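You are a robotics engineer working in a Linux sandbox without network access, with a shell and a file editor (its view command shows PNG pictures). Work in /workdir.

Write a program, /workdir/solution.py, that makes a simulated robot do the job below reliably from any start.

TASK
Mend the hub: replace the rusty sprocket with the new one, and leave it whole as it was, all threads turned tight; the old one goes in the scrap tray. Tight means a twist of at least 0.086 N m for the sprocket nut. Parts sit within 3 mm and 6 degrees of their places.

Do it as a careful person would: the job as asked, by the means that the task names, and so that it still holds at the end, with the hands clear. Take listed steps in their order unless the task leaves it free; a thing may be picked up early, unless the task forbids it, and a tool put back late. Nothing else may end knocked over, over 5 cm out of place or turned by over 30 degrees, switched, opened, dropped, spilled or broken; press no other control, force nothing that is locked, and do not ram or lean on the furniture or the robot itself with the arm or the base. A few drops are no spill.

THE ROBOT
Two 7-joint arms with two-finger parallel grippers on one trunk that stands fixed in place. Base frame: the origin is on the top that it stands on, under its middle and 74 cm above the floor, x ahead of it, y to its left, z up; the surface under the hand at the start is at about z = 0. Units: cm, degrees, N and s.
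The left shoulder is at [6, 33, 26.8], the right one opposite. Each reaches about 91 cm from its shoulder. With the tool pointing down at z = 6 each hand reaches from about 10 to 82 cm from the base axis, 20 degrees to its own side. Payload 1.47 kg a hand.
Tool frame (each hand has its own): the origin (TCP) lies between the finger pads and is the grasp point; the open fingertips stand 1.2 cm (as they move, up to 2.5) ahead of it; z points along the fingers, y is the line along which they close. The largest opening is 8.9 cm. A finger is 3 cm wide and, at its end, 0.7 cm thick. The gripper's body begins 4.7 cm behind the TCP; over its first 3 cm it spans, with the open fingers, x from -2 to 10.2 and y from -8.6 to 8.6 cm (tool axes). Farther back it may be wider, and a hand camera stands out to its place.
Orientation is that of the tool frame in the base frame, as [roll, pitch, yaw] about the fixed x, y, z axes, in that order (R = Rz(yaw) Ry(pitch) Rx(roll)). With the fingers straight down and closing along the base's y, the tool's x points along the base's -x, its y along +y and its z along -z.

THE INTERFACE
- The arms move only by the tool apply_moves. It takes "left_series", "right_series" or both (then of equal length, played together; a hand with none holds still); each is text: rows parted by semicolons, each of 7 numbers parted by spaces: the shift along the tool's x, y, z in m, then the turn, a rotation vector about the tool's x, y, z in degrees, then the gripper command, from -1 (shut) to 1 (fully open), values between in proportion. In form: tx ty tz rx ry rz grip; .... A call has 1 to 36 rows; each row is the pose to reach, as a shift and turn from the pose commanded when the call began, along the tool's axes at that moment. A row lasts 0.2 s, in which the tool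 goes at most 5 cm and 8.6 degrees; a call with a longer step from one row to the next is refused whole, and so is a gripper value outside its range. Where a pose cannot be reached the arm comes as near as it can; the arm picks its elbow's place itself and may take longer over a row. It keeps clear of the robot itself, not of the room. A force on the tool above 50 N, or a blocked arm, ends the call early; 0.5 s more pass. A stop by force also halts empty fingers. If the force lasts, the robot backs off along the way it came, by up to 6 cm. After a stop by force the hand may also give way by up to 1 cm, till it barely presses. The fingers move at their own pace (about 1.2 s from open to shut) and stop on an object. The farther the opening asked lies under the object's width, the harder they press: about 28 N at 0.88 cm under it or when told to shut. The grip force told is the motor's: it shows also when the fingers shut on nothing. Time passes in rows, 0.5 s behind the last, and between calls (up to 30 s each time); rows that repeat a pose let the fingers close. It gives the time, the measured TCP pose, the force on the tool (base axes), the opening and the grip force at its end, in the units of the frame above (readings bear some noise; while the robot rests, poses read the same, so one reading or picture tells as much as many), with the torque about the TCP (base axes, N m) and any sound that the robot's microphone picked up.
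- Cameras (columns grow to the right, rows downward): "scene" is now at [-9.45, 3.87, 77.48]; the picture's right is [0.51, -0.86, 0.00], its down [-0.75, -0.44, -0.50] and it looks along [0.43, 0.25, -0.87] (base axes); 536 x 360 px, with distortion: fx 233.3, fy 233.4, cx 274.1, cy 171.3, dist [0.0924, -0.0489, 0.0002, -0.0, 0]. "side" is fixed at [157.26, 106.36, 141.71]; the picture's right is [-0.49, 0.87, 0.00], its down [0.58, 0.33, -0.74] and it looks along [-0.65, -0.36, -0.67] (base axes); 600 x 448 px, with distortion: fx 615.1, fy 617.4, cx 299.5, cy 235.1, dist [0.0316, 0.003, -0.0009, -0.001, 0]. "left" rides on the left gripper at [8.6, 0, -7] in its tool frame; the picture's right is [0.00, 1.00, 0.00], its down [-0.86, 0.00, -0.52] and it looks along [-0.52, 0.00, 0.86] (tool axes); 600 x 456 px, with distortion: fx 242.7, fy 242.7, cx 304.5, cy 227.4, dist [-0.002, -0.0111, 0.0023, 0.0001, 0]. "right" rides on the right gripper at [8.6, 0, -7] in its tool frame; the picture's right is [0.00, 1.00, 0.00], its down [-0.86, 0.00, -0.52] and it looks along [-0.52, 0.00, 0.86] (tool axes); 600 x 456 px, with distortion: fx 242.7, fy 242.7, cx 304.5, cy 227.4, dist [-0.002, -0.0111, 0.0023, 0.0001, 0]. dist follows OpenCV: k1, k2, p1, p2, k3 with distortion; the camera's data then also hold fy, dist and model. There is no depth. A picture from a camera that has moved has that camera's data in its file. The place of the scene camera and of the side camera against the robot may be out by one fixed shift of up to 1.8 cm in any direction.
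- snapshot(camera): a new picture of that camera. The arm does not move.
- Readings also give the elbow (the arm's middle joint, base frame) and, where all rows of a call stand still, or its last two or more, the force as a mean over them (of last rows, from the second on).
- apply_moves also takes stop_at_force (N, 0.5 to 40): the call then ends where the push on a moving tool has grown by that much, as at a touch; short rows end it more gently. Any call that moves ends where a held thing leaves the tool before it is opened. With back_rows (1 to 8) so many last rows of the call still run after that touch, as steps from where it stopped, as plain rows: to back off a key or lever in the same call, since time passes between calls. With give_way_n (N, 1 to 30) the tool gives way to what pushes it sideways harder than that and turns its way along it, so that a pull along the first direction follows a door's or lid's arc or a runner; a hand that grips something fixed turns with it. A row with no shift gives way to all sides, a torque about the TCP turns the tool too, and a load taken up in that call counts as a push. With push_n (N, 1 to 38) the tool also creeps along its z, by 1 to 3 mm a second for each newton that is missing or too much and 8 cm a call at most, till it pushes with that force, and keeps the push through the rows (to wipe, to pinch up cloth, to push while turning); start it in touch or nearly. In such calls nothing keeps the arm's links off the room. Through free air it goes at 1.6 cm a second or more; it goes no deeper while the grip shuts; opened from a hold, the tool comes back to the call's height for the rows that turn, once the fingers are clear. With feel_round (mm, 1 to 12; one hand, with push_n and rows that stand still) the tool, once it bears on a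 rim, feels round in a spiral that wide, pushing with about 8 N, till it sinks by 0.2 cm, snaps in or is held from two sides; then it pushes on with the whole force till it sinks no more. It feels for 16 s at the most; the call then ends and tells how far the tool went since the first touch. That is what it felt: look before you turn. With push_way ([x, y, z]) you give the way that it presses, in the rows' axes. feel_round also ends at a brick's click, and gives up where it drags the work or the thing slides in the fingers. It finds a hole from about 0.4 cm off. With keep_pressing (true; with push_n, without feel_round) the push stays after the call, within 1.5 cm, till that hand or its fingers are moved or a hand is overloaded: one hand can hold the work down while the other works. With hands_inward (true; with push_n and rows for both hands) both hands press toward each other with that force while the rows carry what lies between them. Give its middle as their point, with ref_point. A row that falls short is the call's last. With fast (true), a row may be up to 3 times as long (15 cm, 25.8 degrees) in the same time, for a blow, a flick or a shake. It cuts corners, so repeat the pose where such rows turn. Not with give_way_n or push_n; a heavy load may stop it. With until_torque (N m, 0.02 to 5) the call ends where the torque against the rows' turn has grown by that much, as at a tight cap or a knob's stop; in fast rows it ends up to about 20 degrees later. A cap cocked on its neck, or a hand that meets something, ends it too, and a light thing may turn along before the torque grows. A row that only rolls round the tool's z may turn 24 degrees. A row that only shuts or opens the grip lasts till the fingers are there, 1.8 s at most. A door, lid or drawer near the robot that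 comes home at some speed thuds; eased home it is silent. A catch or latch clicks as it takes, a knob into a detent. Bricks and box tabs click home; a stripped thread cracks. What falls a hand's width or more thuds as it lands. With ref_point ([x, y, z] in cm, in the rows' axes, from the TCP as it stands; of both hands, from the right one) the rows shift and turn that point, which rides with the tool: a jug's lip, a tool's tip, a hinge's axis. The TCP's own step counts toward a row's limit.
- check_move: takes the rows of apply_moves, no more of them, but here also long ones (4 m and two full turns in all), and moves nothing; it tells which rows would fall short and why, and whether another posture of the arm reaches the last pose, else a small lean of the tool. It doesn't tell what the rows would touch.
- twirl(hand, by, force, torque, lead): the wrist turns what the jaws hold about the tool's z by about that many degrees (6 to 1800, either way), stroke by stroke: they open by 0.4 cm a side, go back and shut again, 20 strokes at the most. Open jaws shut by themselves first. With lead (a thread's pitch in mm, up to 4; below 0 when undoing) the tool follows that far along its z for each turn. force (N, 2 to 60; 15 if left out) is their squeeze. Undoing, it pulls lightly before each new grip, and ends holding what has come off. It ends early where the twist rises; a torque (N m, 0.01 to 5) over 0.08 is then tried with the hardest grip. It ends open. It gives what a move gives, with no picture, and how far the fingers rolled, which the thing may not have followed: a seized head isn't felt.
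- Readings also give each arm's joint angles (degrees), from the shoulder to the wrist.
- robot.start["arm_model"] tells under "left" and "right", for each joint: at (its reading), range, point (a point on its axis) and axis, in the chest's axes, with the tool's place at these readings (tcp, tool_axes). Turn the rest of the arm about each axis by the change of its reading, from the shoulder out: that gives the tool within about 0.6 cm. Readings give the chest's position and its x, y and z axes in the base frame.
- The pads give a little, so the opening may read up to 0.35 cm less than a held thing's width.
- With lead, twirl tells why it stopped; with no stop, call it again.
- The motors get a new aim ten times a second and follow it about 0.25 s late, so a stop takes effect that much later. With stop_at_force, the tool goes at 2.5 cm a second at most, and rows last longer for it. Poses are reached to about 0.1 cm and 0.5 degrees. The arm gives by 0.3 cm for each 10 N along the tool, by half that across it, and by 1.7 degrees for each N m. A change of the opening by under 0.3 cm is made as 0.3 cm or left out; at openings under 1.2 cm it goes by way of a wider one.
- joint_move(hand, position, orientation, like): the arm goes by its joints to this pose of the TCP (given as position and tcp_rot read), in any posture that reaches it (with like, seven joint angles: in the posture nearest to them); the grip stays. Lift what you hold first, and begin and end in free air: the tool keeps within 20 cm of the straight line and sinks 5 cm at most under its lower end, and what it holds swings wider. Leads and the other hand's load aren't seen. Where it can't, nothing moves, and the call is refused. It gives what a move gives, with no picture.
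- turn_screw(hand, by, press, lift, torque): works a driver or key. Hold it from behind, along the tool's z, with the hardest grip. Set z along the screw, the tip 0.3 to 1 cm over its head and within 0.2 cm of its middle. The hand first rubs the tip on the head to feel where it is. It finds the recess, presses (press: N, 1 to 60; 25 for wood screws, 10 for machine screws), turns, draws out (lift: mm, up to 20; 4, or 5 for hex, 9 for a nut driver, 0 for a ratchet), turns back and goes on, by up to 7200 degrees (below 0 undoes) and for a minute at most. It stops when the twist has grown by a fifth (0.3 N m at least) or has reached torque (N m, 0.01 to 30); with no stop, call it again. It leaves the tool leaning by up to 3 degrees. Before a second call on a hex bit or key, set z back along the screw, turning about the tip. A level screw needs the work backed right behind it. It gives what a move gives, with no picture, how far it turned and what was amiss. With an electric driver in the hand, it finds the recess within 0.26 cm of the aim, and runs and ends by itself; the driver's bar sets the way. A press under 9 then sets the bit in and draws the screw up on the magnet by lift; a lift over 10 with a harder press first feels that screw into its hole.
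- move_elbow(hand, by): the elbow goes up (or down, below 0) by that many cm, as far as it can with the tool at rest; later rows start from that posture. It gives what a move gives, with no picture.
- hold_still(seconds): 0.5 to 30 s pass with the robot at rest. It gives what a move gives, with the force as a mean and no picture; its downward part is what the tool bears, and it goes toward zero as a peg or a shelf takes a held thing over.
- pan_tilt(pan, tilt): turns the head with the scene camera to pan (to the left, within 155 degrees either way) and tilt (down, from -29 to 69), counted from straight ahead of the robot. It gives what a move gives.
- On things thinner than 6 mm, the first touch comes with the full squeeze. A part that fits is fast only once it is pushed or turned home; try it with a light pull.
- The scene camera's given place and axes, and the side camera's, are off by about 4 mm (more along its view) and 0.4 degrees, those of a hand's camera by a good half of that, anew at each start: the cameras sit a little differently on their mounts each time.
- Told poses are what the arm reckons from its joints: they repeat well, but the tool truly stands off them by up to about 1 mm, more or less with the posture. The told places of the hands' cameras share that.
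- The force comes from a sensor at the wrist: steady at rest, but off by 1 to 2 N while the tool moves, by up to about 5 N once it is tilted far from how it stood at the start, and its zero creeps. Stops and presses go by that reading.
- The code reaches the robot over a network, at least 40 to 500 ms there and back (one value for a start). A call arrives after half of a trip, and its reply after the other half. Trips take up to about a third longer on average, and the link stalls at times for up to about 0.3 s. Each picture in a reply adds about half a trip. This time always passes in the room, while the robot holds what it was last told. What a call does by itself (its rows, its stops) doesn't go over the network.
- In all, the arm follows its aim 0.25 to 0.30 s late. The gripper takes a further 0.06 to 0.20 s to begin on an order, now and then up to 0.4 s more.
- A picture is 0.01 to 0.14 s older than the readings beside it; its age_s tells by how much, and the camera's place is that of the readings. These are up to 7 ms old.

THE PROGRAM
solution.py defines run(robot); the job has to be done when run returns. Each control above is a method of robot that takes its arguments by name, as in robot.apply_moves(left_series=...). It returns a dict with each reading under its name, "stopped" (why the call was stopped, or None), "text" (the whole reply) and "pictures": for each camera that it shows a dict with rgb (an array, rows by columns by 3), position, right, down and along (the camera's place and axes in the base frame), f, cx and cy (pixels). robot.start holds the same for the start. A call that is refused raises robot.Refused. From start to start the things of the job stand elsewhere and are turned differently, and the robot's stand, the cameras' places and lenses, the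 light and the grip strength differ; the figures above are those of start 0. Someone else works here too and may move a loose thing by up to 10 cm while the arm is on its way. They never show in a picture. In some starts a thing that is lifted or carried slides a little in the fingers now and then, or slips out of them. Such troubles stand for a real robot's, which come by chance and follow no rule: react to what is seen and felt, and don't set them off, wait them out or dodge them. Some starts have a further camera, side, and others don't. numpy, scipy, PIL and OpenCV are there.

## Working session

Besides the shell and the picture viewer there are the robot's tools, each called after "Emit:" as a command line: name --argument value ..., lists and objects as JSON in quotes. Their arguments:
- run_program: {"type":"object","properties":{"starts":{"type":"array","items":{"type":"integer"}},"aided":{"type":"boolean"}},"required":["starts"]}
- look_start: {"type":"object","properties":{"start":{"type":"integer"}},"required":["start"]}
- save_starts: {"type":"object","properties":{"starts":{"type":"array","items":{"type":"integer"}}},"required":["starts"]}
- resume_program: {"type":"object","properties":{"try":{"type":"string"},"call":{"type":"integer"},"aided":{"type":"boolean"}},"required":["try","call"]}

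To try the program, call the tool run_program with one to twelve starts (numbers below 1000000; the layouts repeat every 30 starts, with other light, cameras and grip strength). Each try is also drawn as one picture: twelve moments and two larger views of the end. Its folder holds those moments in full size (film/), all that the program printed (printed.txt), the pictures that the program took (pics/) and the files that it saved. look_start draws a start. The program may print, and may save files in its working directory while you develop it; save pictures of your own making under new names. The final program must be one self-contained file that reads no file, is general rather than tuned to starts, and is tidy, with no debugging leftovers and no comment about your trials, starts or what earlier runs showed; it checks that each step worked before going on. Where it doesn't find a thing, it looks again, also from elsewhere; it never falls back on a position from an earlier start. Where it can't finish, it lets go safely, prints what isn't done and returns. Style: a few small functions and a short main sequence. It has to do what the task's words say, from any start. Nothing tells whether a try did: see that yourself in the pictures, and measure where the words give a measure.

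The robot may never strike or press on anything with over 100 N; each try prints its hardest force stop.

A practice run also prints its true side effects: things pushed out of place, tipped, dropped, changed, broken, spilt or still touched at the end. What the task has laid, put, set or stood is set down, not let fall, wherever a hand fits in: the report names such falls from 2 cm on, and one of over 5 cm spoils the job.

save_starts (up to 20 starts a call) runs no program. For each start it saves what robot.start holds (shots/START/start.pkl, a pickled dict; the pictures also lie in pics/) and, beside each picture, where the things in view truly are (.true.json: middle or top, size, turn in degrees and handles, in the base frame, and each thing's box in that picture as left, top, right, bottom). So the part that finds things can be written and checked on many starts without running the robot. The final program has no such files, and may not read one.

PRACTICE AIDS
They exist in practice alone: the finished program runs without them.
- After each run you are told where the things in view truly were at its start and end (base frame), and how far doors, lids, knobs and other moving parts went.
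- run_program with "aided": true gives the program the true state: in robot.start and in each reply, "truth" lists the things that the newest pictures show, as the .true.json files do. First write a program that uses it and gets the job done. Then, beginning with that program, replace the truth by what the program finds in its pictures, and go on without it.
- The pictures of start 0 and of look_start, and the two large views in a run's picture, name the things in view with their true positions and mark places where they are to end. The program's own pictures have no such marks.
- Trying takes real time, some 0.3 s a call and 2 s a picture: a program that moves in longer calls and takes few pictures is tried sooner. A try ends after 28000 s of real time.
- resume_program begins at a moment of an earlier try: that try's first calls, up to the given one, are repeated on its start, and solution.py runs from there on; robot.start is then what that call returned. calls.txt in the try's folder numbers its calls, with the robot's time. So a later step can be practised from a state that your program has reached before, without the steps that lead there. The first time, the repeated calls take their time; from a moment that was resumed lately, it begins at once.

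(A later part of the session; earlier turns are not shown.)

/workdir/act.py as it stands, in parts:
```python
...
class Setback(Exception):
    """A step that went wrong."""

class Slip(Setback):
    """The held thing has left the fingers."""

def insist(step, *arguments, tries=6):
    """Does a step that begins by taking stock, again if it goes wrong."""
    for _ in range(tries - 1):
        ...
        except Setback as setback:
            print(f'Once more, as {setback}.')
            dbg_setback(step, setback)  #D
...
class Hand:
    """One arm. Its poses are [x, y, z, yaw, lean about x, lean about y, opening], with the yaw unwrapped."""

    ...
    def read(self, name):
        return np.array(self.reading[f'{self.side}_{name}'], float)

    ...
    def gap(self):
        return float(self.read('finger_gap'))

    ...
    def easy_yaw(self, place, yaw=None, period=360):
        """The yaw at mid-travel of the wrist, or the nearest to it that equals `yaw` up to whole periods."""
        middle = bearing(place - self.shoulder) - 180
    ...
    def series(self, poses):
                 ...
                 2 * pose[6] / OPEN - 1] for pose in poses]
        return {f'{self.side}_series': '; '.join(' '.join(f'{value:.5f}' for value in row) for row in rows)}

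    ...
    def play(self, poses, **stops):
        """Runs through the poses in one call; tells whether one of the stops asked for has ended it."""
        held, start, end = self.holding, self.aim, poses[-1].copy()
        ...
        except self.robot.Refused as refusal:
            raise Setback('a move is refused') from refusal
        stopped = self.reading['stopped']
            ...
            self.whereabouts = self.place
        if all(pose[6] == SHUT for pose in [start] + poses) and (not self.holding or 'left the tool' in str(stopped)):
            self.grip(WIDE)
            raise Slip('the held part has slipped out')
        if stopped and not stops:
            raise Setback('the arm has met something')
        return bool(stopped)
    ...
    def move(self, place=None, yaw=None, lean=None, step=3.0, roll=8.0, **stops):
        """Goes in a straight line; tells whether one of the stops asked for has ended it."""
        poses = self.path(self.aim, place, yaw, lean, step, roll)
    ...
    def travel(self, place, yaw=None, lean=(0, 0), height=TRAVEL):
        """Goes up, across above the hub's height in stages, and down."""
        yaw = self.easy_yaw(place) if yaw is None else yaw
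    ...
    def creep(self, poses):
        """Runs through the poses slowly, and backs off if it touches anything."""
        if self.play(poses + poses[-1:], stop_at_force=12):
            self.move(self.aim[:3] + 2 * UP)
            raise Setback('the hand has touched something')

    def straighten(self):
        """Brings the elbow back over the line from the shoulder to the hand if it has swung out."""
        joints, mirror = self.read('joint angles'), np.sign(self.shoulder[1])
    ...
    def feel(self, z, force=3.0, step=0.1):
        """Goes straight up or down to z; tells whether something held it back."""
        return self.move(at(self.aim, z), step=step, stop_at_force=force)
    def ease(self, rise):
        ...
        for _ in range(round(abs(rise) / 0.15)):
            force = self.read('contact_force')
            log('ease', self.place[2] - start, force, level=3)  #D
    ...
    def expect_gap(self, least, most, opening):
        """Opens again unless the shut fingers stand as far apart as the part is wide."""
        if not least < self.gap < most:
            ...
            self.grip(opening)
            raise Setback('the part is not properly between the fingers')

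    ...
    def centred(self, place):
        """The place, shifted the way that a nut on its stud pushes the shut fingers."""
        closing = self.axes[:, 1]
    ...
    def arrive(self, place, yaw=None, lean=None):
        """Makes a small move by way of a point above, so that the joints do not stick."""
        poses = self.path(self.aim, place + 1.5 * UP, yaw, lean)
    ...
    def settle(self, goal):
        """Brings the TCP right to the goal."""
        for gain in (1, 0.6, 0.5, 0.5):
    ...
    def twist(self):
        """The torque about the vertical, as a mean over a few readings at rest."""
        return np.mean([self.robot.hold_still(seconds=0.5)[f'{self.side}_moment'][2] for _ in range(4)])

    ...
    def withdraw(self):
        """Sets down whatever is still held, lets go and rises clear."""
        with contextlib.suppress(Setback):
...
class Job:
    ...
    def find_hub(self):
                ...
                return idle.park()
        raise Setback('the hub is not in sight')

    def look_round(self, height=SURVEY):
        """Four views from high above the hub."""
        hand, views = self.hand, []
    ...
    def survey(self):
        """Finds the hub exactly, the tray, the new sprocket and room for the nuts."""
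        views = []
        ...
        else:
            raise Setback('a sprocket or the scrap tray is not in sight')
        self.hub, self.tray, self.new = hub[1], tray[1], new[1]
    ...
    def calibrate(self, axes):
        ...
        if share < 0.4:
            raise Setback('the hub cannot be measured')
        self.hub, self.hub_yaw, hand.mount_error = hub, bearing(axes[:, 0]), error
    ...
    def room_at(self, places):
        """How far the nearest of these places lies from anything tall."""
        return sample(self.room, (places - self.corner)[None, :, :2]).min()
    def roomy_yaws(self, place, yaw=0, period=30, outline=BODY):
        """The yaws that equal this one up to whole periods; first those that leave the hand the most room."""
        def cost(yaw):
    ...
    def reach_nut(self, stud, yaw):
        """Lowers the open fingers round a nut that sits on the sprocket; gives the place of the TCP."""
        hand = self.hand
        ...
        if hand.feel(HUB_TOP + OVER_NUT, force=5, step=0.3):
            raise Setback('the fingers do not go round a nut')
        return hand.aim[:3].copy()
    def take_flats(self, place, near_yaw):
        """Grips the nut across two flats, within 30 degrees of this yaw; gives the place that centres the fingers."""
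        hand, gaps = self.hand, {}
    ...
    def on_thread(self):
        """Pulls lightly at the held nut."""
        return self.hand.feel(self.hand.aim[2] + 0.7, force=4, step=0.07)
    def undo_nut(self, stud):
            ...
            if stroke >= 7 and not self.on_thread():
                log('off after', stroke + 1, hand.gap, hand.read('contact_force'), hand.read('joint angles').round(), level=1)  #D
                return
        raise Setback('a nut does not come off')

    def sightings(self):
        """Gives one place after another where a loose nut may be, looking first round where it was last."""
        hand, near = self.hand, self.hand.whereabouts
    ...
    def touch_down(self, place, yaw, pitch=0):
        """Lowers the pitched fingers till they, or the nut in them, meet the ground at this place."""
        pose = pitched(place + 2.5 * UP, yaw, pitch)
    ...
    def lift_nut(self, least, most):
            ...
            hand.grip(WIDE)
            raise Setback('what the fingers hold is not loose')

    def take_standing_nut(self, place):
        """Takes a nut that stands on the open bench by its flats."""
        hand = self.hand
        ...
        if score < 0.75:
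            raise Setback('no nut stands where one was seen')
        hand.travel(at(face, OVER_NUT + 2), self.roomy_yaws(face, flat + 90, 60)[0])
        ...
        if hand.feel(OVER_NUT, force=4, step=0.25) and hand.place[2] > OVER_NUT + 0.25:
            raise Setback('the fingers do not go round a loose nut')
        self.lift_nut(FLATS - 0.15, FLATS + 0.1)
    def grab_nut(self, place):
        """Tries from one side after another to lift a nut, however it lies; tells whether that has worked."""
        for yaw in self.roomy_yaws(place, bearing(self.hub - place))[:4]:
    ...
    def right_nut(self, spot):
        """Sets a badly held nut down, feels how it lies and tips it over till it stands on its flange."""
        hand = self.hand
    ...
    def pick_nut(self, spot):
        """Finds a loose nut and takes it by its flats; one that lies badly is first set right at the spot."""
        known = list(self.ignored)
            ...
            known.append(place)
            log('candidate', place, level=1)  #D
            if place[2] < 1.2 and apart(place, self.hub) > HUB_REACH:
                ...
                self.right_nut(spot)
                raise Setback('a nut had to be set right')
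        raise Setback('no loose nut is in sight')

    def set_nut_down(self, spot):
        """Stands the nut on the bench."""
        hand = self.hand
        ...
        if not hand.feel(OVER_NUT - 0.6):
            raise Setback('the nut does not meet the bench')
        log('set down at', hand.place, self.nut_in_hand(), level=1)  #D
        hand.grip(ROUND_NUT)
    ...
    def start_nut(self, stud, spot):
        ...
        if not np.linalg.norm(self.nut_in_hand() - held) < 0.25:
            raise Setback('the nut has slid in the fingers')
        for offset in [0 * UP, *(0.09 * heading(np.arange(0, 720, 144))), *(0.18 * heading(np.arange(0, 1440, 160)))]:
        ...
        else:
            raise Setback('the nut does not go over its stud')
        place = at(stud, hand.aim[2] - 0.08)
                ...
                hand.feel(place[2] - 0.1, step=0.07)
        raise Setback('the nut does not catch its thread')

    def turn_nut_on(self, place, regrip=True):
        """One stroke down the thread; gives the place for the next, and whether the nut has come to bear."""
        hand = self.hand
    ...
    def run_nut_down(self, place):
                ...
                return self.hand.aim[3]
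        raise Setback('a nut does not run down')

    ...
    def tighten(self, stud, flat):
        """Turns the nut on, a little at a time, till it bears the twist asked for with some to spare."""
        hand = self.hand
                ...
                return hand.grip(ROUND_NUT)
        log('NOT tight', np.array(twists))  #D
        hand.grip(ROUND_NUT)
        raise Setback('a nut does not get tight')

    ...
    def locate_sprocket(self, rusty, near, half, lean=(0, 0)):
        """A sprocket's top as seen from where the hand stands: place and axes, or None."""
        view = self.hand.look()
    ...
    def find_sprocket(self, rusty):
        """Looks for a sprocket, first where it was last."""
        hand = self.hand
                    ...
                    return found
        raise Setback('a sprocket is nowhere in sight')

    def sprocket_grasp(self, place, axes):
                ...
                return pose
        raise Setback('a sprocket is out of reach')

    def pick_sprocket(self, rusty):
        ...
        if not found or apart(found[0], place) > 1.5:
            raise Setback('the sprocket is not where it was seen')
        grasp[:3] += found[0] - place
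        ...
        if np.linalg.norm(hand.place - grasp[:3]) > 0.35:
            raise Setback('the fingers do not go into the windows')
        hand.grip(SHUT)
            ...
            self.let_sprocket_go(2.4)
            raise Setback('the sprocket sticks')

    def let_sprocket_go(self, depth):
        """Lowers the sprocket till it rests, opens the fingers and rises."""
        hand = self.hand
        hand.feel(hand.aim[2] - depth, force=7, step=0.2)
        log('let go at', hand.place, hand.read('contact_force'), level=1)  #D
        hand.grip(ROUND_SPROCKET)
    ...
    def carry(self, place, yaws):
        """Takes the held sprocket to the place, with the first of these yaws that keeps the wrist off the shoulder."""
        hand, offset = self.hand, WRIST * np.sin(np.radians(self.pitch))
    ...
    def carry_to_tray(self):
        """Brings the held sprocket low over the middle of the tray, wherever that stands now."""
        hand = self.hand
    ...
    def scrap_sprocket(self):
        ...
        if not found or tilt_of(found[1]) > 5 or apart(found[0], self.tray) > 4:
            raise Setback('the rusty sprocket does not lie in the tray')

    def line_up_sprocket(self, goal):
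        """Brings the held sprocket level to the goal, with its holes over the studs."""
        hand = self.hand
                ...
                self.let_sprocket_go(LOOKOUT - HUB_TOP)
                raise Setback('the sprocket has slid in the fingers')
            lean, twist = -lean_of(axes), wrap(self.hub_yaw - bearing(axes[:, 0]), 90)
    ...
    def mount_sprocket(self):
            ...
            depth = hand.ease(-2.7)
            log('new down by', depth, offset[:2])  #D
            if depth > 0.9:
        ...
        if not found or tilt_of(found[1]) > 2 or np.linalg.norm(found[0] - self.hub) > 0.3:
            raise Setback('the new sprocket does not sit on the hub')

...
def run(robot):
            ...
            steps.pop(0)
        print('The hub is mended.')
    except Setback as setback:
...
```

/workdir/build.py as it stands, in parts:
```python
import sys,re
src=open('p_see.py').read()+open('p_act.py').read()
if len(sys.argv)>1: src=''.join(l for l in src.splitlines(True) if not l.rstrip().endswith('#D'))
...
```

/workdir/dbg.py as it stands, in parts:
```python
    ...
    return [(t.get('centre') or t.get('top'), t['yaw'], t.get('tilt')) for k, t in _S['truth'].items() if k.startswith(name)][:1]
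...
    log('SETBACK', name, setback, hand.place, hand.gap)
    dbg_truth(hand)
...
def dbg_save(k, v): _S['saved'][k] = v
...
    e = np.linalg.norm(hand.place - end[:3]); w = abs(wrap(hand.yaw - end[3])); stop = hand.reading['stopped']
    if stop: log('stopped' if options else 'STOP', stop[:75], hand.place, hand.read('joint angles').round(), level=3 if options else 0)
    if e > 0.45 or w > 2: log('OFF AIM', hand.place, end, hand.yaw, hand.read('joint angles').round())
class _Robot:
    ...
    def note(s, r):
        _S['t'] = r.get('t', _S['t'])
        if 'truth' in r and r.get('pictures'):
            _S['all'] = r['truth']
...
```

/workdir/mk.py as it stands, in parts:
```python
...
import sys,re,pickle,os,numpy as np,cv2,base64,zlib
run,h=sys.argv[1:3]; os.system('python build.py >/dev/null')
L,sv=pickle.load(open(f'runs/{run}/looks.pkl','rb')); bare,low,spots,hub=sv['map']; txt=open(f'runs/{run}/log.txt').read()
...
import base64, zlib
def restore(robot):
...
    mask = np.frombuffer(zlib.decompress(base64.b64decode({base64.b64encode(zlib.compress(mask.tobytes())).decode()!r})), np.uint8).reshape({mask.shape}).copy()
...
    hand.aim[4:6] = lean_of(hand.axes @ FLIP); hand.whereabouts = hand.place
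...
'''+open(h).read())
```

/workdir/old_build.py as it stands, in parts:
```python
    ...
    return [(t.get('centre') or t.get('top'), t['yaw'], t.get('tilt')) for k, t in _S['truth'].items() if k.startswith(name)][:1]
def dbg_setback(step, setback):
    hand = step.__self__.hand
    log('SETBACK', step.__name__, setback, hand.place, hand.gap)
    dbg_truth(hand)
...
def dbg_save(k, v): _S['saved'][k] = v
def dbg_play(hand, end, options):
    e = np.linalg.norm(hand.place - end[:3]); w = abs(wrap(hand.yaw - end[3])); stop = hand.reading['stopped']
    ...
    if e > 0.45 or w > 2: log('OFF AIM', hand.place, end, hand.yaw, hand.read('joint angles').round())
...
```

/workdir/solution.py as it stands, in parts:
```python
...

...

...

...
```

```bash
cd /workdir && cat > p_act.py <<'E'


# Moving

class Setback(Exception):
    """A step that went wrong."""


class Slip(Setback):
    """The held thing has left the fingers."""


def insist(step, *arguments, tries=6):
    """Does a step that begins by taking stock, again if it goes wrong."""
    for _ in range(tries - 1):
        try:
            return step(*arguments)
        except Setback as setback:
            print(f'Once more, as {setback}.')
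            dbg_setback(step.__self__.hand, step.__name__, setback)  #D
    return step(*arguments)


def tool_axes(pose):
    return turn([pose[4], pose[5], 0]) @ spin(pose[3]) @ FLIP


def pitch_lean(yaw, pitch):
    """The lean of a hand that is pitched about its closing line, camera up."""
    return pitch * heading(yaw + 90)[:2]


def pitched(place, yaw, pitch):
    """The pitched pose that has the fingertips at the place."""
    pose = np.array([*place, yaw, *pitch_lean(yaw, pitch), WIDE])
    pose[:3] -= tool_axes(pose) @ [-0.6, 0, 2.1]
    return pose


def path(start, place=None, yaw=None, lean=None, step=3.0, roll=8.0):
    """The poses along a straight line from the start, at most a step and a roll apart."""
    end = start.copy()
    for part, value in ((slice(0, 3), place), (3, yaw), (slice(4, 6), lean)):
        end[part] = end[part] if value is None else value
    change = end - start
    count = max(np.linalg.norm(change[:3]) / step, np.linalg.norm(change[3:6]) / roll, 1)
    return list(np.linspace(start, end, int(np.ceil(count - 1e-6)) + 1)[1:])


class Hand:
    """One arm. Its poses are [x, y, z, yaw, lean about x, lean about y, opening], with the yaw unwrapped."""

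    def __init__(self, robot, side):
        self.robot, self.side, self.reading = robot, side, robot.start
        self.shoulder = np.array([6.0, 33.0 if side == 'left' else -33.0, 0.0])
        self.aim = np.array([*self.place, self.easy_yaw(self.place, self.yaw), 0, 0, OPEN])
        self.mount_error = np.zeros(6)
        self.whereabouts = None  # where the part being worked on was last

    def read(self, name):
        return np.array(self.reading[f'{self.side}_{name}'], float)

    @property
    def place(self):
        return self.read('position')

    @property
    def axes(self):
        return Rotation.from_euler('xyz', self.read('tcp_rot'), degrees=True).as_matrix()

    @property
    def yaw(self):
        return yaw_of(self.axes @ FLIP)

    @property
    def gap(self):
        return float(self.read('finger_gap'))

    @property
    def holding(self):
        return self.aim[6] == SHUT and self.gap > 0.6

    def easy_yaw(self, place, yaw=None, period=360):
        """The yaw at mid-travel of the wrist, or the nearest to it that equals `yaw` up to whole periods."""
        middle = bearing(place - self.shoulder) - 180
        return middle if yaw is None else middle + wrap(yaw - middle, period)

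    def series(self, poses):
        origin, axes = self.aim[:3], tool_axes(self.aim)
        rows = [[*(pose[:3] - origin) @ axes / 100,
                 *Rotation.from_matrix(axes.T @ tool_axes(pose)).as_rotvec(degrees=True),
                 2 * pose[6] / OPEN - 1] for pose in poses]
        return {f'{self.side}_series': '; '.join(' '.join(f'{value:.5f}' for value in row) for row in rows)}

    def reaches(self, *poses):
        return 'short' not in self.robot.check_move(**self.series(poses))['text']

    def note_aim(self, poses):
        """Works out at which pose the call that has run through these has left the hand."""
        aim = poses[-1].copy()
        if self.reading['stopped']:
            way = np.vstack([np.linspace(*pair, 30) for pair in zip([self.aim] + poses, poses)])
            off = np.linalg.norm(way[:, :3] - self.place, axis=1) + abs(wrap(way[:, 3] - self.yaw)) / 10
            aim[:6] = way[off.argmin(), :6]
        dbg_play(self, aim)  #D
        if np.linalg.norm(self.place - aim[:3]) > 0.6:
            aim[:3] = self.place
        if abs(wrap(self.yaw - aim[3])) > 3:
            aim[3] += wrap(self.yaw - aim[3])
        self.aim = aim

    def play(self, poses, **stops):
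        """Runs through the poses in one call; tells whether one of the stops asked for has ended it."""
        held, kept_shut = self.holding, all(pose[6] == SHUT for pose in [self.aim] + poses)
        try:
            self.reading = self.robot.apply_moves(**self.series(poses), **stops)
        except self.robot.Refused as refusal:
            raise Setback('a move is refused') from refusal
        self.note_aim(poses)
        stopped = self.reading['stopped']
        if held:
            self.whereabouts = self.place
        if kept_shut and (not self.holding or 'left the tool' in str(stopped)):
            self.grip(WIDE)
            raise Slip('the held part has slipped out')
        if stopped and not stops:
            raise Setback('the arm has met something')
        return bool(stopped)

    def move(self, place=None, yaw=None, lean=None, step=3.0, roll=8.0, **stops):
        """Goes in a straight line; tells whether one of the stops asked for has ended it."""
        poses = path(self.aim, place, yaw, lean, step, roll)
        poses.append(poses[-1])
        return any(self.play(poses[first:first + 20], **stops) for first in range(0, len(poses), 20))

    def travel(self, place, yaw=None, lean=(0, 0), height=TRAVEL):
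        """Goes up, across above the hub's height in stages, and down."""
        yaw = self.easy_yaw(place) if yaw is None else yaw
        if apart(place, self.aim) > 3 or abs(yaw - self.aim[3]) > 35:
            height = max(height, place[2])
            if self.aim[2] < height - 0.7:
                self.move(at(self.aim, height))
            self.straighten()
            for stage in path(self.aim, at(place, height), yaw, lean, step=11, roll=85):
                self.move(stage[:3], stage[3], stage[4:6])
                self.straighten()
        if np.linalg.norm(self.aim[:6] - [*place, yaw, *lean]) > 0.7:
            self.creep(path(self.aim, place, yaw, lean))

    def straighten(self):
        """Brings the elbow back over the line from the shoulder to the hand if it has swung out."""
        joints, mirror, middle = self.read('joint angles'), np.sign(self.shoulder[1]), self.easy_yaw(self.aim[:3])
        if abs(joints[2]) < 12:
            return
        like = [-mirror * wrap(middle + 180), joints[1], 0, joints[3], 0, joints[5], mirror * (self.aim[3] - middle)]
        orientation = Rotation.from_matrix(tool_axes(self.aim)).as_euler('xyz', degrees=True)
        with contextlib.suppress(self.robot.Refused):
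            self.reading = self.robot.joint_move(hand=self.side, position=self.aim[:3].tolist(),
                                                 orientation=orientation.tolist(), like=like)

    def creep(self, poses):
        """Runs through the poses slowly, and backs off if it touches anything."""
        if self.play(poses + poses[-1:], stop_at_force=12):
            self.move(self.aim[:3] + 2 * UP)
            raise Setback('the hand has touched something')

    def arrive(self, place, yaw=None, lean=None):
        """Makes a small move by way of a point above, so that the joints do not stick."""
        poses = path(self.aim, place + 1.5 * UP, yaw, lean)
        self.creep(poses + path(poses[-1], place, step=0.5))

    def settle(self, goal):
        """Brings the TCP right to the goal."""
        for gain in (1, 0.6, 0.5, 0.5):
            self.arrive(self.aim[:3] + gain * (goal - self.place))
            if apart(goal, self.place) < 0.035 and abs(goal[2] - self.place[2]) < 0.12:
                break
        self.aim[:3] = self.place

    def feel(self, z, force=3.0, step=0.1):
        """Goes straight up or down to z; tells whether something held it back."""
        return self.move(at(self.aim, z), step=step, stop_at_force=force)

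    def ease(self, rise):
        """Moves a held sprocket up or down in small steps, yielding sideways; tells how far it got."""
        start = self.place[2]
        for _ in range(round(abs(rise) / 0.15)):
            force = self.read('contact_force')
            if force[2] < -12 if rise > 0 else force[2] > -1.5:
                break
            aside = at(force, 0) / STIFFNESS * (np.hypot(*force[:2]) > 0.8)
            self.move(self.aim[:3] + 0.15 * np.sign(rise) * UP + np.clip(aside, -0.08, 0.08))
        return abs(self.place[2] - start)

    def grip(self, opening):
        self.play([np.append(self.aim[:6], opening)])

    def regrip(self, place, yaw, opening=ROUND_NUT):
        """Lets go of a nut, rolls to this yaw and takes it again."""
        poses = [np.append(self.aim[:6], opening)]
        poses += path(poses[-1], yaw=yaw, roll=23.5)
        poses += path(poses[-1], place)
        self.play(poses + [np.append(poses[-1][:6], SHUT)])

    def expect_gap(self, least, most, opening):
        """Opens again unless the shut fingers stand as far apart as the part is wide."""
        if not least < self.gap < most:
            log('gap', self.gap)  #D
            self.grip(opening)
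            raise Setback('the part is not properly between the fingers')

    def centred(self, place):
        """The place, shifted the way that a nut on its stud pushes the shut fingers."""
        closing = self.axes[:, 1]
        return place + closing * np.clip(0.6 * closing @ self.read('contact_force') / STIFFNESS, -0.05, 0.05)

    def twist(self):
        """The torque about the vertical, as a mean over a few readings at rest."""
        return np.mean([self.robot.hold_still(seconds=0.5)[f'{self.side}_moment'][2] for _ in range(4)])

    def look(self):
        view = View(self.robot.snapshot(camera=self.side)['pictures'][self.side], self.mount_error)
        view.cover_gripper(self.place, self.axes, self.gap)
        dbg_look(self)  #D
        return view

    def park(self):
        """Goes up out of the other arm's way."""
        outward = heading(bearing(self.aim[:3] - self.shoulder))
        self.move(at(self.aim, 45))
        self.move(at(self.shoulder + 24 * outward, 58))

    def withdraw(self):
        """Sets down whatever is still held, lets go and rises clear."""
        with contextlib.suppress(Setback):
            if self.holding:
                self.feel(1.5, force=5, step=0.3)
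                self.grip(min(self.gap + 1, OPEN))
        with contextlib.suppress(Setback):
            self.move(at(self.aim, SURVEY))


# The job

def first_views(robot):
    """The pictures from the start, then scene pictures with the head turned one way after another."""
    for camera in ('scene', 'left', 'right'):
        yield View(robot.start['pictures'][camera])
    for pan in (0, 45, -45):
        robot.pan_tilt(pan=pan, tilt=58)
        yield View(robot.snapshot(camera='scene')['pictures']['scene'])


def find_hub(robot):
    """The rough place of the rusty sprocket and the hand on its side; the other hand is parked."""
    for view in first_views(robot):
        score, hub, _ = spot_sprocket(view, True, np.array([35.0, 0.0, HUB_TOP]), 50)
        if score > 0.35:
            working, idle = ('left', 'right') if hub[1] > 0 else ('right', 'left')
            Hand(robot, idle).park()
            return hub, Hand(robot, working)
    raise Setback('the hub is not in sight')


def clearance(mask):
    """How far each cell lies inside the mask, or below zero outside it."""
    mask = cv2.medianBlur(np.uint8(mask), 3)
    return cv2.distanceTransform(mask, cv2.DIST_L2, 5) - cv2.distanceTransform(1 - mask, cv2.DIST_L2, 5)


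class Bench:
    """Where the things stand and where there is room, as surveyed by the hand's camera."""

    def __init__(self, hand, rough_hub):
        self.hand, self.hub = hand, rough_hub
        views, self.tray, self.rest, axes = self.survey()
        self.hub, self.hub_yaw, hand.mount_error = insist(self.measure_hub, axes, tries=2)
        self.studs = [self.hub + STUD_CIRCLE * heading(self.hub_yaw + angle) for angle in (45, 225, 135, 315)]
        self.corner, self.room, self.nut_spots = self.chart(views)

    def look_round(self, height=SURVEY):
        """Four views from high above the hub."""
        views = []
        for roll in (135, 45, -45, -135):
            self.hand.travel(at(self.hub, height), self.hand.easy_yaw(self.hub) + roll)
            views.append(self.hand.look())
        return views

    def survey(self):
        """Looks round till all is found; gives the views, the tray, the new sprocket and the rusty one's axes."""
        views = []
        for height in (SURVEY, SURVEY + 9, SURVEY - 7):
            views += self.look_round(height)
            rusty = best_of(spot_sprocket(view, True, self.hub, 6) for view in views)
            new = best_of(spot_sprocket(view, False, at(self.hub, REST_TOP), 45) for view in views)
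            tray = best_of(spot_tray(view, self.hub, 45) for view in views)
            log('tray', tray, T('scrap'), 'new', new[:2], T('new sprocket'), 'old', rusty[0])  #D
            if rusty[0] > 0.3 and new[0] > 0.35 and tray[0] > 0.6:
                self.hub = rusty[1]
                return views, tray[1], new[1], rusty[2]
        raise Setback('a sprocket or the scrap tray is not in sight')

    def measure_hub(self, axes):
        """The hub's exact place and yaw together with the camera's mount error, from close views all round."""
        hand, views = self.hand, []
        for roll, aside, z in zip((-135, -135, -45, 45, 135, 0), (0, 3, -3, 3, -3, 0), (23, *[15.5] * 4, 14.5)):
            yaw = hand.easy_yaw(self.hub) + roll
            hand.move(at(self.hub, z) + aside * heading(yaw + 90), yaw)
            views.append(hand.look())
        share, hub, axes, error = fit_sprocket(views, True, self.hub, axes, calibrate=True)
        log('hub', share, hub, bearing(axes[:, 0]), error, T('rusty'))  #D
        if share < 0.4:
            raise Setback('the hub cannot be measured')
        return hub, bearing(axes[:, 0]), error

    def chart(self, views):
        """A grid's corner, how far each of its cells lies from anything tall, and four bare spots for the nuts."""
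        def distance(place):
            return apart(points.T, place).T

        points, spots = at(self.hub, 0) + lattice(55, 1), []
        for view in views:
            view.mount(self.hand.mount_error)
        bare = np.max([sample(view.bench * view.clear, view.project(points)) for view in views], 0) > 0.5
        low = (distance(self.tray) < 16) | (distance(self.rest) < 12) | (distance(self.hub) < 15)
        room = clearance(bare | low & (distance(self.hub) > 8))
        score = (np.minimum(np.minimum(clearance(bare) + 5, room), 14) - distance(self.hub) / 5
                 - np.maximum(abs(distance(self.hand.shoulder) - 42) - 13, 0) / 2)
        for _ in range(4):
            spots.append(points.reshape(-1, 3)[score.argmax()])
            score[distance(spots[-1]) < 5] = -np.inf
        log('spots', spots, level=1); dbg_save('map', (bare, low & (distance(self.hub) > 8), spots, self.hub))  #D
        return points[0, 0], room, spots

    def room_at(self, places):
        """How far the nearest of these places lies from anything tall."""
        return sample(self.room, (places - self.corner)[None, :, :2]).min()

    def roomy_yaws(self, place, yaw=0, period=30, outline=BODY):
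        """The yaws that equal this one up to whole periods; first those that leave the hand the most room."""
        def cost(yaw):
            if place[2] > HUB_TOP - 2:
                fingers = (place + FINGERS @ spin(yaw).T).T
                room = 2 * min(apart(fingers, pin).min() for pin in [self.hub, *self.studs] if apart(pin, place) > 0.5)
            else:
                room = self.room_at(place + outline @ (spin(yaw) @ FLIP).T)
            return abs(yaw - middle) / 100 - min(room, 3)

        middle = self.hand.easy_yaw(place)
        yaws = self.hand.easy_yaw(place, yaw, period) + period * np.arange(-5, 6)
        return sorted(yaws[abs(yaws - middle) < 140], key=cost)


class LooseNuts:
    """Finds, takes up and sets down nuts that are off their studs."""

    def __init__(self, hand, bench):
        self.hand, self.bench = hand, bench
        self.backdrop = bench.look_round()
        self.ignored = []  # where the other nuts are

    def sightings(self):
        """Gives one place after another where a loose nut may be, looking first round where it was last."""
        hand, near = self.hand, self.hand.whereabouts
        for roll in (0, 120, -120):
            hand.travel(at(near, TRAVEL), hand.easy_yaw(near) + roll)
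            yield from spot_specks(hand.look(), near, 12)
        views = self.bench.look_round()
        yield from spot_changes(views, self.backdrop, self.bench.hub)
        for view in views:
            yield from spot_specks(view, self.bench.hub, 45)

    def touch_down(self, place, yaw, pitch=0):
        """Lowers the pitched fingers till they, or the nut in them, meet the ground at this place."""
        pose = pitched(place + 2.5 * UP, yaw, pitch)
        self.hand.travel(pose[:3], yaw, pose[4:6])
        self.hand.feel(pose[2] - 4, step=0.25)

    def lift(self, least, most):
        """Shuts the fingers, and makes sure that they hold something loose and about as wide as a nut."""
        hand = self.hand
        hand.grip(SHUT)
        log('taken', hand.gap, hand.place, level=1)  #D
        hand.expect_gap(least, most, WIDE)
        if hand.feel(hand.aim[2] + 1.2, force=6, step=0.3):
            hand.grip(WIDE)
            raise Setback('what the fingers hold is not loose')

    def take_standing(self, place):
        """Takes a nut that stands on the open bench by its flats."""
        hand = self.hand
        hand.grip(ROUND_NUT)
        hand.travel(at(place, OVER_NUT + 2), self.bench.roomy_yaws(place)[0])
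        score, face, flat = spot_nut_face(hand.look(), at(place, NUT_HEIGHT), 1.5)
        log('nut', score, face, flat, level=1)  #D
        if score < 0.75:
            raise Setback('no nut stands where one was seen')
        hand.travel(at(face, OVER_NUT + 2), self.bench.roomy_yaws(face, flat + 90, 60)[0])
        hand.settle(at(face, OVER_NUT + 1))
        if hand.feel(OVER_NUT, force=4, step=0.25) and hand.place[2] > OVER_NUT + 0.25:
            raise Setback('the fingers do not go round a loose nut')
        self.lift(FLATS - 0.15, FLATS + 0.1)

    def grab(self, place):
        """Tries from one side after another to lift a nut, however it lies; tells whether that has worked."""
        for yaw in self.bench.roomy_yaws(place, bearing(self.bench.hub - place))[:4]:
            with contextlib.suppress(Setback):
                self.hand.grip(WIDE)
                self.touch_down(place, yaw, TIPPING[0] if place[2] < HUB_TOP - 2 else 0)
                self.lift(0.88, 2.1)
                return True
            log('no grab', yaw - self.hand.easy_yaw(place), self.hand.place)  #D
        return False

    def stands_upright(self, spot, yaw):
        """Sets the held nut down and feels round it: upright, it is gripped across its flats."""
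        hand = self.hand
        self.touch_down(spot, yaw)
        for roll in (0, 30, -30, 60, -60, 90):
            hand.regrip(at(spot, OVER_NUT), hand.easy_yaw(spot, yaw + roll, 180), WIDE)
            log('scan', roll, hand.gap, level=2)  #D
            if hand.gap < 1.55:
                return hand.gap > 1.1
        return False

    def tip_over(self, spot, yaw):
        """Takes the nut with the hand pitched one way and lays it down with the hand pitched the other."""
        hand = self.hand
        for pitch, opening in zip(TIPPING, (WIDE, SHUT)):
            hand.grip(opening)
            hand.move(at(hand.aim, 5))
            self.touch_down(spot, yaw, pitch)
            log('tip', hand.gap, hand.place, yaw - hand.easy_yaw(spot), hand.read('joint angles').round(), level=1)  #D
        hand.grip(WIDE)
        hand.move(at(hand.aim, 5), lean=(0, 0))

    def set_right(self, spot):
        """Brings a badly held nut to the spot and tips it over there till it stands on its flange."""
        def handy(yaw):
            return (apart(spot + 15 * heading(yaw), hand.shoulder) > 32
                    and hand.reaches(*(pitched(spot, yaw, pitch) for pitch in (0, *TIPPING))))

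        hand, yaws = self.hand, self.bench.roomy_yaws(spot, outline=LEANING)
        hand.travel(at(spot, TRAVEL))
        yaw = next(filter(handy, yaws), max(yaws, key=lambda yaw: apart(spot + heading(yaw), hand.shoulder)))
        across = hand.easy_yaw(spot, yaw + 90, 180)
        for _ in range(6):
            if self.stands_upright(spot, across):
                break
            hand.move(yaw=across)
            self.tip_over(spot, yaw)
        hand.grip(WIDE)
        hand.move(at(hand.aim, 8))

    def pick(self, spot):
        """Finds a loose nut and takes it by its flats; one that lies badly is first set right at the spot."""
        known = list(self.ignored)
        for place in self.sightings():
            by_robot = apart(place, 0 * UP) < 11 or apart(place, self.hand.shoulder) < 17
            if by_robot or any(apart(place, other) < 1.2 for other in known):
                continue
            known.append(place)
            log('candidate', place, level=1)  #D
            if place[2] < 1.2 and apart(place, self.bench.hub) > 14:
                with contextlib.suppress(Setback):
                    return self.take_standing(place)
            if self.grab(place):
                self.set_right(spot)
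                raise Setback('a nut had to be set right')
        raise Setback('no loose nut is in sight')

    def set_down(self, spot):
        """Stands the nut on the bench."""
        hand = self.hand
        if not hand.holding:
            self.pick(spot)
        hand.travel(at(spot, OVER_NUT + 1), self.bench.roomy_yaws(spot, hand.aim[3], 60)[0])
        if not hand.feel(OVER_NUT - 0.6):
            raise Setback('the nut does not meet the bench')
        log('set down at', hand.place, level=1)  #D
        hand.grip(ROUND_NUT)
        hand.move(at(hand.aim, 8))


class Nuts:
    """Turns the nuts off their studs and on again."""

    def __init__(self, hand, bench):
        self.hand, self.bench = hand, bench
        self.flats = []  # the yaw at which the fingers have left each nut that is on again

    def reach(self, stud, yaw):
        """Lowers the open fingers round a nut that sits on the sprocket; gives the place of the TCP."""
        hand = self.hand
        hand.grip(ROUND_NUT)
        hand.travel(at(stud, TRAVEL), yaw)
        hand.settle(at(stud, HUB_TOP + OVER_NUT + 1.2))
        if hand.feel(HUB_TOP + OVER_NUT, force=5, step=0.3):
            raise Setback('the fingers do not go round a nut')
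        return hand.aim[:3].copy()

    def take_flats(self, place, near_yaw):
        """Grips the nut across two flats, within 30 degrees of this yaw; gives the place that centres the fingers."""
        hand, gaps = self.hand, {}
        for yaw in near_yaw + wrap(hand.aim[3] + np.array([0, 30, 15, -15]) - near_yaw, 60):
            hand.regrip(place, yaw)
            gaps[yaw] = hand.gap
            if hand.gap < FLATS:
                break
        else:
            hand.regrip(place, min(gaps, key=gaps.get))
        if len(gaps) > 1: log('flats', list(gaps.values()), level=1)  #D
        hand.expect_gap(0.9, 1.8, ROUND_NUT)
        return hand.centred(place)

    def on_thread(self):
        """Pulls lightly at the held nut."""
        return self.hand.feel(self.hand.aim[2] + 0.7, force=4, step=0.07)

    def undo(self, stud):
        """Turns a nut up its stud, stroke by stroke, till it comes away."""
        hand = self.hand
        first = hand.easy_yaw(stud) - STROKE / 2
        place = self.reach(stud, first + wrap(self.bench.hub_yaw + 30 - first, 60))
        with contextlib.suppress(Slip):
            for stroke in range(16):
                place = self.take_flats(place, first)
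                place = at(place, min(place[2] + LEAD * STROKE / 360, THREAD_START + OVER_NUT))
                hand.move(place, hand.aim[3] + STROKE, roll=23.5)
                place = hand.centred(place)
                if stroke >= 7 and not self.on_thread():
                    log('off after', stroke + 1, hand.gap, hand.read('contact_force'), level=1)  #D
                    return
            raise Setback('a nut does not come off')

    def take_off(self):
        loose, studs, spots = LooseNuts(self.hand, self.bench), self.bench.studs, self.bench.nut_spots
        for count, (stud, spot) in enumerate(zip(studs, spots)):
            loose.ignored = studs[:count] + studs[count + 1:] + spots[:count]
            insist(self.undo, stud, tries=2)
            insist(loose.set_down, spot)

    def seen_in_hand(self):
        """The held nut's top in the tool frame."""
        hand = self.hand
        score, face, _ = spot_nut_face(hand.look(), hand.place + hand.axes[:, 2] * (OVER_NUT - NUT_HEIGHT), 0.8)
        log('face', score, (face - hand.place) @ hand.axes, level=2)  #D
        if score < 0.65:
            raise Setback('the nut is not upright in the fingers')
        return (face - hand.place) @ hand.axes

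    def set_on_stud(self, stud):
        """Carries the held nut to the stud, and feels round till it goes over the stud's end."""
        hand, held = self.hand, self.seen_in_hand()
        above = at(stud, STUD_TOP + OVER_NUT + 0.5)
        hand.travel(above + UP, hand.easy_yaw(stud) + STROKE / 2)
        if np.linalg.norm(self.seen_in_hand() - held) > 0.25:
            raise Setback('the nut has slid in the fingers')
        for offset in [0 * UP, *0.09 * heading(np.arange(0, 720, 144)), *0.18 * heading(np.arange(0, 1440, 160))]:
            hand.settle(above + offset - hand.axes[:, 0] * held[0])
            hand.feel(THREAD_START + OVER_NUT - 0.25, step=0.07)
            log('nut down', offset[:2], hand.place[2], hand.read('contact_force'), level=1)  #D
            if hand.place[2] < STUD_TOP + OVER_NUT - 0.25:
                return
        raise Setback('the nut does not go over its stud')

    def turn_on(self, place, regrip=True):
        """One stroke down the thread; gives the place for the next, and whether the nut has come to bear."""
        hand = self.hand
        if regrip:
            place = self.take_flats(place, hand.easy_yaw(place) + STROKE / 2)
        place = at(place, max(place[2] - LEAD * STROKE / 360, HUB_TOP + OVER_NUT))
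        bears = hand.move(place, hand.aim[3] - STROKE, roll=23.5, until_torque=0.1)
        log('on', hand.gap, hand.read('contact_force'), hand.read('moment')[2], place, bears, level=2)  #D
        return hand.centred(place), bears

    def start(self, loose, stud, spot):
        """Fetches a nut and turns it till the thread holds it; gives the place for the next stroke."""
        hand = self.hand
        if hand.holding:
            loose.set_down(spot)
        loose.pick(spot)
        self.set_on_stud(stud)
        place, _ = self.turn_on(at(stud, hand.aim[2] - 0.08), regrip=False)
        for _ in range(3):
            place, _ = self.turn_on(place)
            if self.on_thread():
                return place
            hand.feel(place[2] - 0.1, step=0.07)
        raise Setback('the nut does not catch its thread')

    def run_down(self, place):
        """Turns the started nut till it bears on the sprocket."""
        for stroke in range(14):
            place, bears = self.turn_on(place)
            if bears and stroke > 4:
                log('snug', stroke, level=1)  #D
                self.flats.append(self.hand.aim[3])
                return self.hand.grip(ROUND_NUT)
        raise Setback('a nut does not run down')

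    def put_on(self):
        loose = LooseNuts(self.hand, self.bench)
        for stud, spot in zip(self.bench.studs, self.bench.nut_spots):
            self.hand.whereabouts = spot
            self.run_down(insist(self.start, loose, stud, spot, tries=8))
            loose.ignored.append(stud)

    def turn_tight(self, stud, flat):
        """Turns the nut on, a little at a time, till it bears the twist asked for with some to spare."""
        hand = self.hand
        place = self.reach(stud, hand.easy_yaw(stud, flat, 60))
        zero, twists = hand.twist(), [0, 0]
        self.take_flats(place, hand.aim[3])
        for _ in range(20):
            hand.move(yaw=hand.aim[3] - 2)
            twists.append(hand.read('moment')[2] - zero)
            if twists[-1] > 2.4 * TIGHT or np.mean(twists[-3:]) > 1.35 * TIGHT:
                log('tight', zero, np.array(twists[2:]), hand.gap)  #D
                print(f'A nut is tight at {max(twists):.2f} N m.')
                return hand.grip(ROUND_NUT)
        log('NOT tight', np.array(twists))  #D
        raise Setback('a nut does not get tight')

    def tighten(self):
        for stud, flat in zip(self.bench.studs, self.flats):
            insist(self.turn_tight, stud, flat, tries=3)


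class Sprockets:
    """Moves the sprockets, each held by two opposite windows."""

    def __init__(self, hand, bench):
        self.hand, self.bench = hand, bench
        self.pitch = 0  # of the hand against the held sprocket

    def locate(self, rusty, near, half, lean=(0, 0)):
        """A sprocket's top as seen from where the hand stands: place and axes, or None."""
        view, ways = self.hand.look(), heading(np.arange(0.0, 360, 45))
        level = [(near, half, lean)] + [(at(near, z), half) for z in (PLATE, REST_TOP, STUD_TOP)]
        tipped = [(at(near, z), half, tilt * way[:2]) for z, tilt in ((3.9, 25), (6.5, 50), (11.7, 25)) for way in ways]
        against_hub = [(at(self.bench.hub + out * heading(yaw), z), 4, pitch_lean(yaw, tilt))
                       for out, z, tilt in ((8.4, 6.4, 51), (12, 5.2, 35)) for yaw in range(0, 360, 20)]
        for planes in (level, tipped + against_hub):
            guesses = [spot_sprocket(view, rusty, *plane) for plane in planes]
            for score, rough, axes in sorted(guesses, key=lambda guess: -guess[0])[:3]:
                share, place, axes, _ = fit_sprocket([view], rusty, rough, axes)
                log('locate', score, share, place, tilt_of(axes), level=2)  #D
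                if score > 0.25 and share > 0.6 and np.linalg.norm(place - rough) < 5:
                    return place, axes if tilt_of(axes) > 2.5 else spin(bearing(axes[:, 0]))
        return None

    def find(self, rusty):
        """Looks for a sprocket, first where it was last."""
        hand = self.hand
        for near, roll in itertools.product((hand.whereabouts, self.bench.hub), (0, 120, -120)):
            hand.travel(at(near, LOOKOUT + 3), hand.easy_yaw(near) + roll)
            found = self.locate(rusty, at(near, min(near[2], HUB_TOP)), 18)
            if found:
                return found
        raise Setback('a sprocket is nowhere in sight')

    def plan_grasp(self, place, axes):
        """The pose with the fingers in two opposite windows, as square to the sprocket as the arm can manage."""
        hand, normal = self.hand, axes[:, 2]
        yaws = sorted(self.bench.roomy_yaws(place, yaw_of(axes), 90), key=lambda yaw: heading(yaw) @ normal < -0.05)
        for pitch, yaw in itertools.product((0, 6, -6, 12, -12, 18, -18, 24, -24), yaws):
            frame = axes @ spin(yaw - yaw_of(axes)) @ turn([0, pitch, 0])
            back = OVER_SPROCKET + PLATE / 2 + (0.026 * abs(pitch) if tilt_of(axes) < 30 else 0)
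            tcp = place - normal * PLATE / 2 + frame[:, 2] * back
            pose = np.array([*tcp, yaw + wrap(yaw_of(frame) - yaw), *lean_of(frame), ROUND_SPROCKET])
            above = np.append(at(place, LOOKOUT), pose[3:])
            if (tilt_of(frame) < STEEPEST and apart(place + WRIST * frame[:, 2], hand.shoulder) > FOLDED
                    and hand.reaches((hand.aim + above) / 2, above, pose)):
                log('grasp', pitch, pose, level=1)  #D
                self.pitch = pitch
                return pose
        raise Setback('a sprocket is out of reach')

    def pick(self, rusty):
        """Finds a sprocket, takes it and lifts it free."""
        hand = self.hand
        hand.grip(ROUND_SPROCKET)
        place, axes = self.find(rusty)
        grasp = self.plan_grasp(place, axes)
        hand.travel(grasp[:3] + 2.5 * axes[:, 2], grasp[3], grasp[4:6], LOOKOUT)
        found = self.locate(rusty, place, 4, lean_of(axes))
        if not found or apart(found[0], place) > 1.5:
            raise Setback('the sprocket is not where it was seen')
        tcp = grasp[:3] + found[0] - place
        hand.move(yaw=grasp[3] + wrap(bearing((axes.T @ found[1])[:, 0]), 90))
        hand.settle(tcp + 1.5 * axes[:, 2])
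        hand.move(tcp, step=0.25, stop_at_force=5)
        if np.linalg.norm(hand.place - tcp) > 0.35:
            raise Setback('the fingers do not go into the windows')
        hand.grip(SHUT)
        log('gripped', hand.gap, hand.read('contact_force'), level=1)  #D
        hand.expect_gap(6.8, 8, ROUND_SPROCKET)
        if hand.ease(2.4) < 1.9:
            self.let_go(2.4)
            raise Setback('the sprocket sticks')

    def carry(self, place, yaws):
        """Takes the held sprocket to the place, with the first of these yaws that keeps the wrist off the shoulder."""
        hand, offset = self.hand, WRIST * np.sin(np.radians(self.pitch))
        yaw = max(yaws, key=lambda yaw: min(apart(place + offset * heading(yaw), hand.shoulder), FOLDED))
        hand.travel(place, yaw, pitch_lean(yaw, self.pitch), TRAVEL + np.hypot(*hand.aim[4:6]) / 10)

    def let_go(self, depth):
        """Lowers the sprocket till it rests, opens the fingers and rises."""
        hand = self.hand
        hand.feel(hand.aim[2] - depth, force=7, step=0.2)
        log('let go at', hand.place, hand.read('contact_force'), level=1)  #D
        hand.grip(ROUND_SPROCKET)
        hand.move(at(hand.aim, LOOKOUT))

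    def way_in(self):
        """A place beside the tray from which a sprocket can be carried low to its middle."""
        def merit(place):
            margins = [bench.room_at(np.linspace(place, bench.tray, 20)), apart(place, bench.tray),
                       apart(place, self.hand.shoulder), min(apart(place, spot) for spot in bench.nut_spots)]
            detour = apart(place, bench.hub) / 5 + apart(place, bench.tray) / 8
            return np.minimum(margins, [9.5, 18, 23, 9]) @ [3, 1, 1, 0.2] - detour

        bench, ways = self.bench, heading(np.arange(0, 360, 5))
        return max((at(bench.hub + radius * way, OVER_RIM) for radius in (17, 18, 20, 22) for way in ways), key=merit)

    def carry_to_tray(self):
        """Brings the held sprocket low over the middle of the tray, wherever that stands now."""
        hand, bench = self.hand, self.bench
        if bench.room_at(np.linspace(hand.place, bench.tray, 20)) > 8.5:
            hand.move(at(hand.aim, OVER_RIM), lean=pitch_lean(hand.aim[3], self.pitch))
        else:
            beside = self.way_in()
            self.carry(beside, bench.roomy_yaws(beside))
        middle = hand.easy_yaw(bench.tray)
        for yaw in np.repeat(middle + [np.clip(hand.aim[3] - middle, -130, 130), 110, 0, -110], 2):
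            hand.move(at(bench.tray, OVER_RIM), yaw, pitch_lean(yaw, self.pitch))
            view = hand.look()
            view.cover(hand.place + hand.axes[:, 2] * 1.4 + 8 * heading(np.arange(0, 360, 15)))
            score, tray = spot_tray(view, bench.tray, 13, 0.08)
            log('tray', score, tray, T('scrap'), level=1)  #D
            if score > 0.6 and apart(tray, bench.tray) < 15:
                bench.tray = tray
                if apart(tray, hand.place) < 2.5:
                    return hand.move(at(tray, OVER_RIM))
        raise Setback('the scrap tray is not in sight')

    def lay_in_tray(self):
        if not self.hand.holding:
            self.pick(rusty=True)
        self.carry_to_tray()
        self.let_go(OVER_RIM - 1.7)
        found = self.locate(True, at(self.bench.tray, TRAY_FLOOR + PLATE), 8)
        log('old', found and found[0], T('rusty'))  #D
        if not found or tilt_of(found[1]) > 5 or apart(found[0], self.bench.tray) > 4:
            raise Setback('the rusty sprocket does not lie in the tray')

    def seen_in_hand(self):
        """The place and axes of the held new sprocket's top; if it is not seen there, it is set down."""
        hand = self.hand
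        view, guess = hand.look(), hand.place + hand.axes[:, 2] * OVER_SPROCKET
        for pitch in (0, 10, -10, 20, -20):
            share, place, axes, _ = fit_sprocket([view], False, guess, hand.axes @ turn([0, pitch, 0]) @ FLIP)
            if share > 0.6:
                return place, axes
        self.let_go(LOOKOUT - HUB_TOP)
        raise Setback('the sprocket has slid in the fingers')

    def line_up(self, goal):
        """Brings the held sprocket level to the goal, with its holes over the studs."""
        hand = self.hand
        for _ in range(6):
            place, axes = self.seen_in_hand()
            miss, lean, twist = goal - place, -lean_of(axes), wrap(self.bench.hub_yaw - bearing(axes[:, 0]), 90)
            log('level', miss, lean, twist, (place - hand.place) @ hand.axes, level=2)  #D
            if np.hypot(*miss[:2]) < 0.035 and abs(miss[2]) < 0.15 and abs(twist) < 0.3 and np.hypot(*lean) < 0.8:
                return
            shift = goal + turn([*lean, twist]) @ (hand.place - place) - hand.place
            gain = 1 if np.hypot(*shift[:2]) > 0.15 else [0.6, 0.6, 1]
            hand.arrive(hand.aim[:3] + shift * gain, hand.aim[3] + twist, hand.aim[4:6] + lean)

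    def set_on_hub(self):
        hand, hub = self.hand, self.bench.hub
        if not hand.holding:
            self.pick(rusty=False)
        self.carry(at(hub, TRAVEL), self.bench.roomy_yaws(hub, self.bench.hub_yaw, 90))
        for offset in [0 * UP, 0 * UP, *0.07 * heading(np.arange(0, 360, 90))]:
            self.line_up(at(hub, STUD_TOP + PLATE + 0.45) + offset)
            depth = hand.ease(-2.7)
            log('new down by', depth, offset[:2])  #D
            if depth > 0.9:
                break
            hand.move(hand.aim[:3] + depth * UP)
        self.let_go(2)
        found = self.locate(False, hub, 3)
        log('new', found and (found[0] - hub, tilt_of(found[1])), T('new'))  #D
        if not found or tilt_of(found[1]) > 2 or np.linalg.norm(found[0] - hub) > 0.3:
            raise Setback('the new sprocket does not sit on the hub')

    def scrap_old(self):
        self.hand.whereabouts = self.bench.hub
        insist(self.lay_in_tray)

    def fit_new(self):
        self.hand.whereabouts = self.bench.rest
        insist(self.set_on_hub)


def run(robot):
    hand = None
    to_do = ['taking the nuts off', 'scrapping the rusty sprocket', 'fitting the new sprocket',
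             'putting the nuts on', 'tightening the nuts']
    try:
        hub, hand = find_hub(robot)
        bench = Bench(hand, hub)
        nuts, sprockets = Nuts(hand, bench), Sprockets(hand, bench)
        for step in (nuts.take_off, sprockets.scrap_old, sprockets.fit_new, nuts.put_on, nuts.tighten):
            step()
            to_do.pop(0)
        print('The hub is mended.')
    except (Setback, robot.Refused) as setback:
        dbg_setback(hand, 'run', setback)  #D
        print(f'Stopped, as {setback}. Not done: {", ".join(to_do)}.')
    if hand:
        hand.withdraw()
E
python - <<'E'
from ed import Ed
rep=Ed('dbg.py')
rep('''def dbg_setback(step, setback):
    hand = step.__self__.hand
    log('SETBACK', step.__name__, setback''','''def dbg_setback(hand, name, setback):
    if hand is None: return
    log('SETBACK', name, setback''')
rep("def dbg_play(hand, end, options):\n","def dbg_play(hand, end):\n    options = 'asked' in str(hand.reading['stopped']) or 'changed by as' in str(hand.reading['stopped'])\n")
rep("'stopped' if options and 'asked' in stop else 'STOP'","'stopped' if options else 'STOP'")
rep=Ed('build.py')
rep("'import contextlib\\nimport itertools\\n\\n'+open('see.py').read()+open('act.py').read()","open('p_see.py').read()+open('p_act.py').read()")
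rep=Ed('mk.py')
rep.between("def restore(robot):","'''+open(h)",'''def restore(robot):
    hand = Hand(robot, {L[0]['side']!r}); hand.mount_error = np.array({L[-1]['err'].tolist()}); b = Bench.__new__(Bench); b.hand = hand
    b.hub = np.array({hub.tolist()}); b.hub_yaw = {yaw}; b.tray = np.array([{tray[1]}, {tray[2]}, 2.5]); b.rest = np.array([{new[1]}, {new[2]}, 2.3])
    b.studs = [b.hub + STUD_CIRCLE * heading(b.hub_yaw + a) for a in (45, 225, 135, 315)]; b.nut_spots = list(np.array({np.array(spots).tolist()}))
    mask = np.frombuffer(zlib.decompress(base64.b64decode({base64.b64encode(zlib.compress(mask.tobytes())).decode()!r})), np.uint8).reshape({mask.shape}).copy()
    b.room = clearance(mask); b.corner = at(b.hub, 0) - [55, 55, 0]
    hand.aim[4:6] = lean_of(hand.axes @ FLIP); hand.whereabouts = hand.place
    return hand, b
''')
E
python build.py x; awk 'length>120{print FILENAME": "FNR": "length}' solution.py; python -m pyflakes solution.py 2>&1 | head; grep -nE "dbg|log\(|T\(" solution.py; grep -h "stopped stopped\|STOP " runs/036_start104/log.txt | sed -E 's/.*(STOP|stopped) stopped in row [0-9]* \([a-z ]*\)//' | cut -c1-40 | sort | uniq -c; python build.py
```

```text
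1111 lines
python3.13: No module named pyflakes
135:        self.shade = np.log(self.rgb.min(-1) + 10)
     27 : the force on the tool changed by as mu
      4 : the torque grew by the amount asked; t
1199 lines
```

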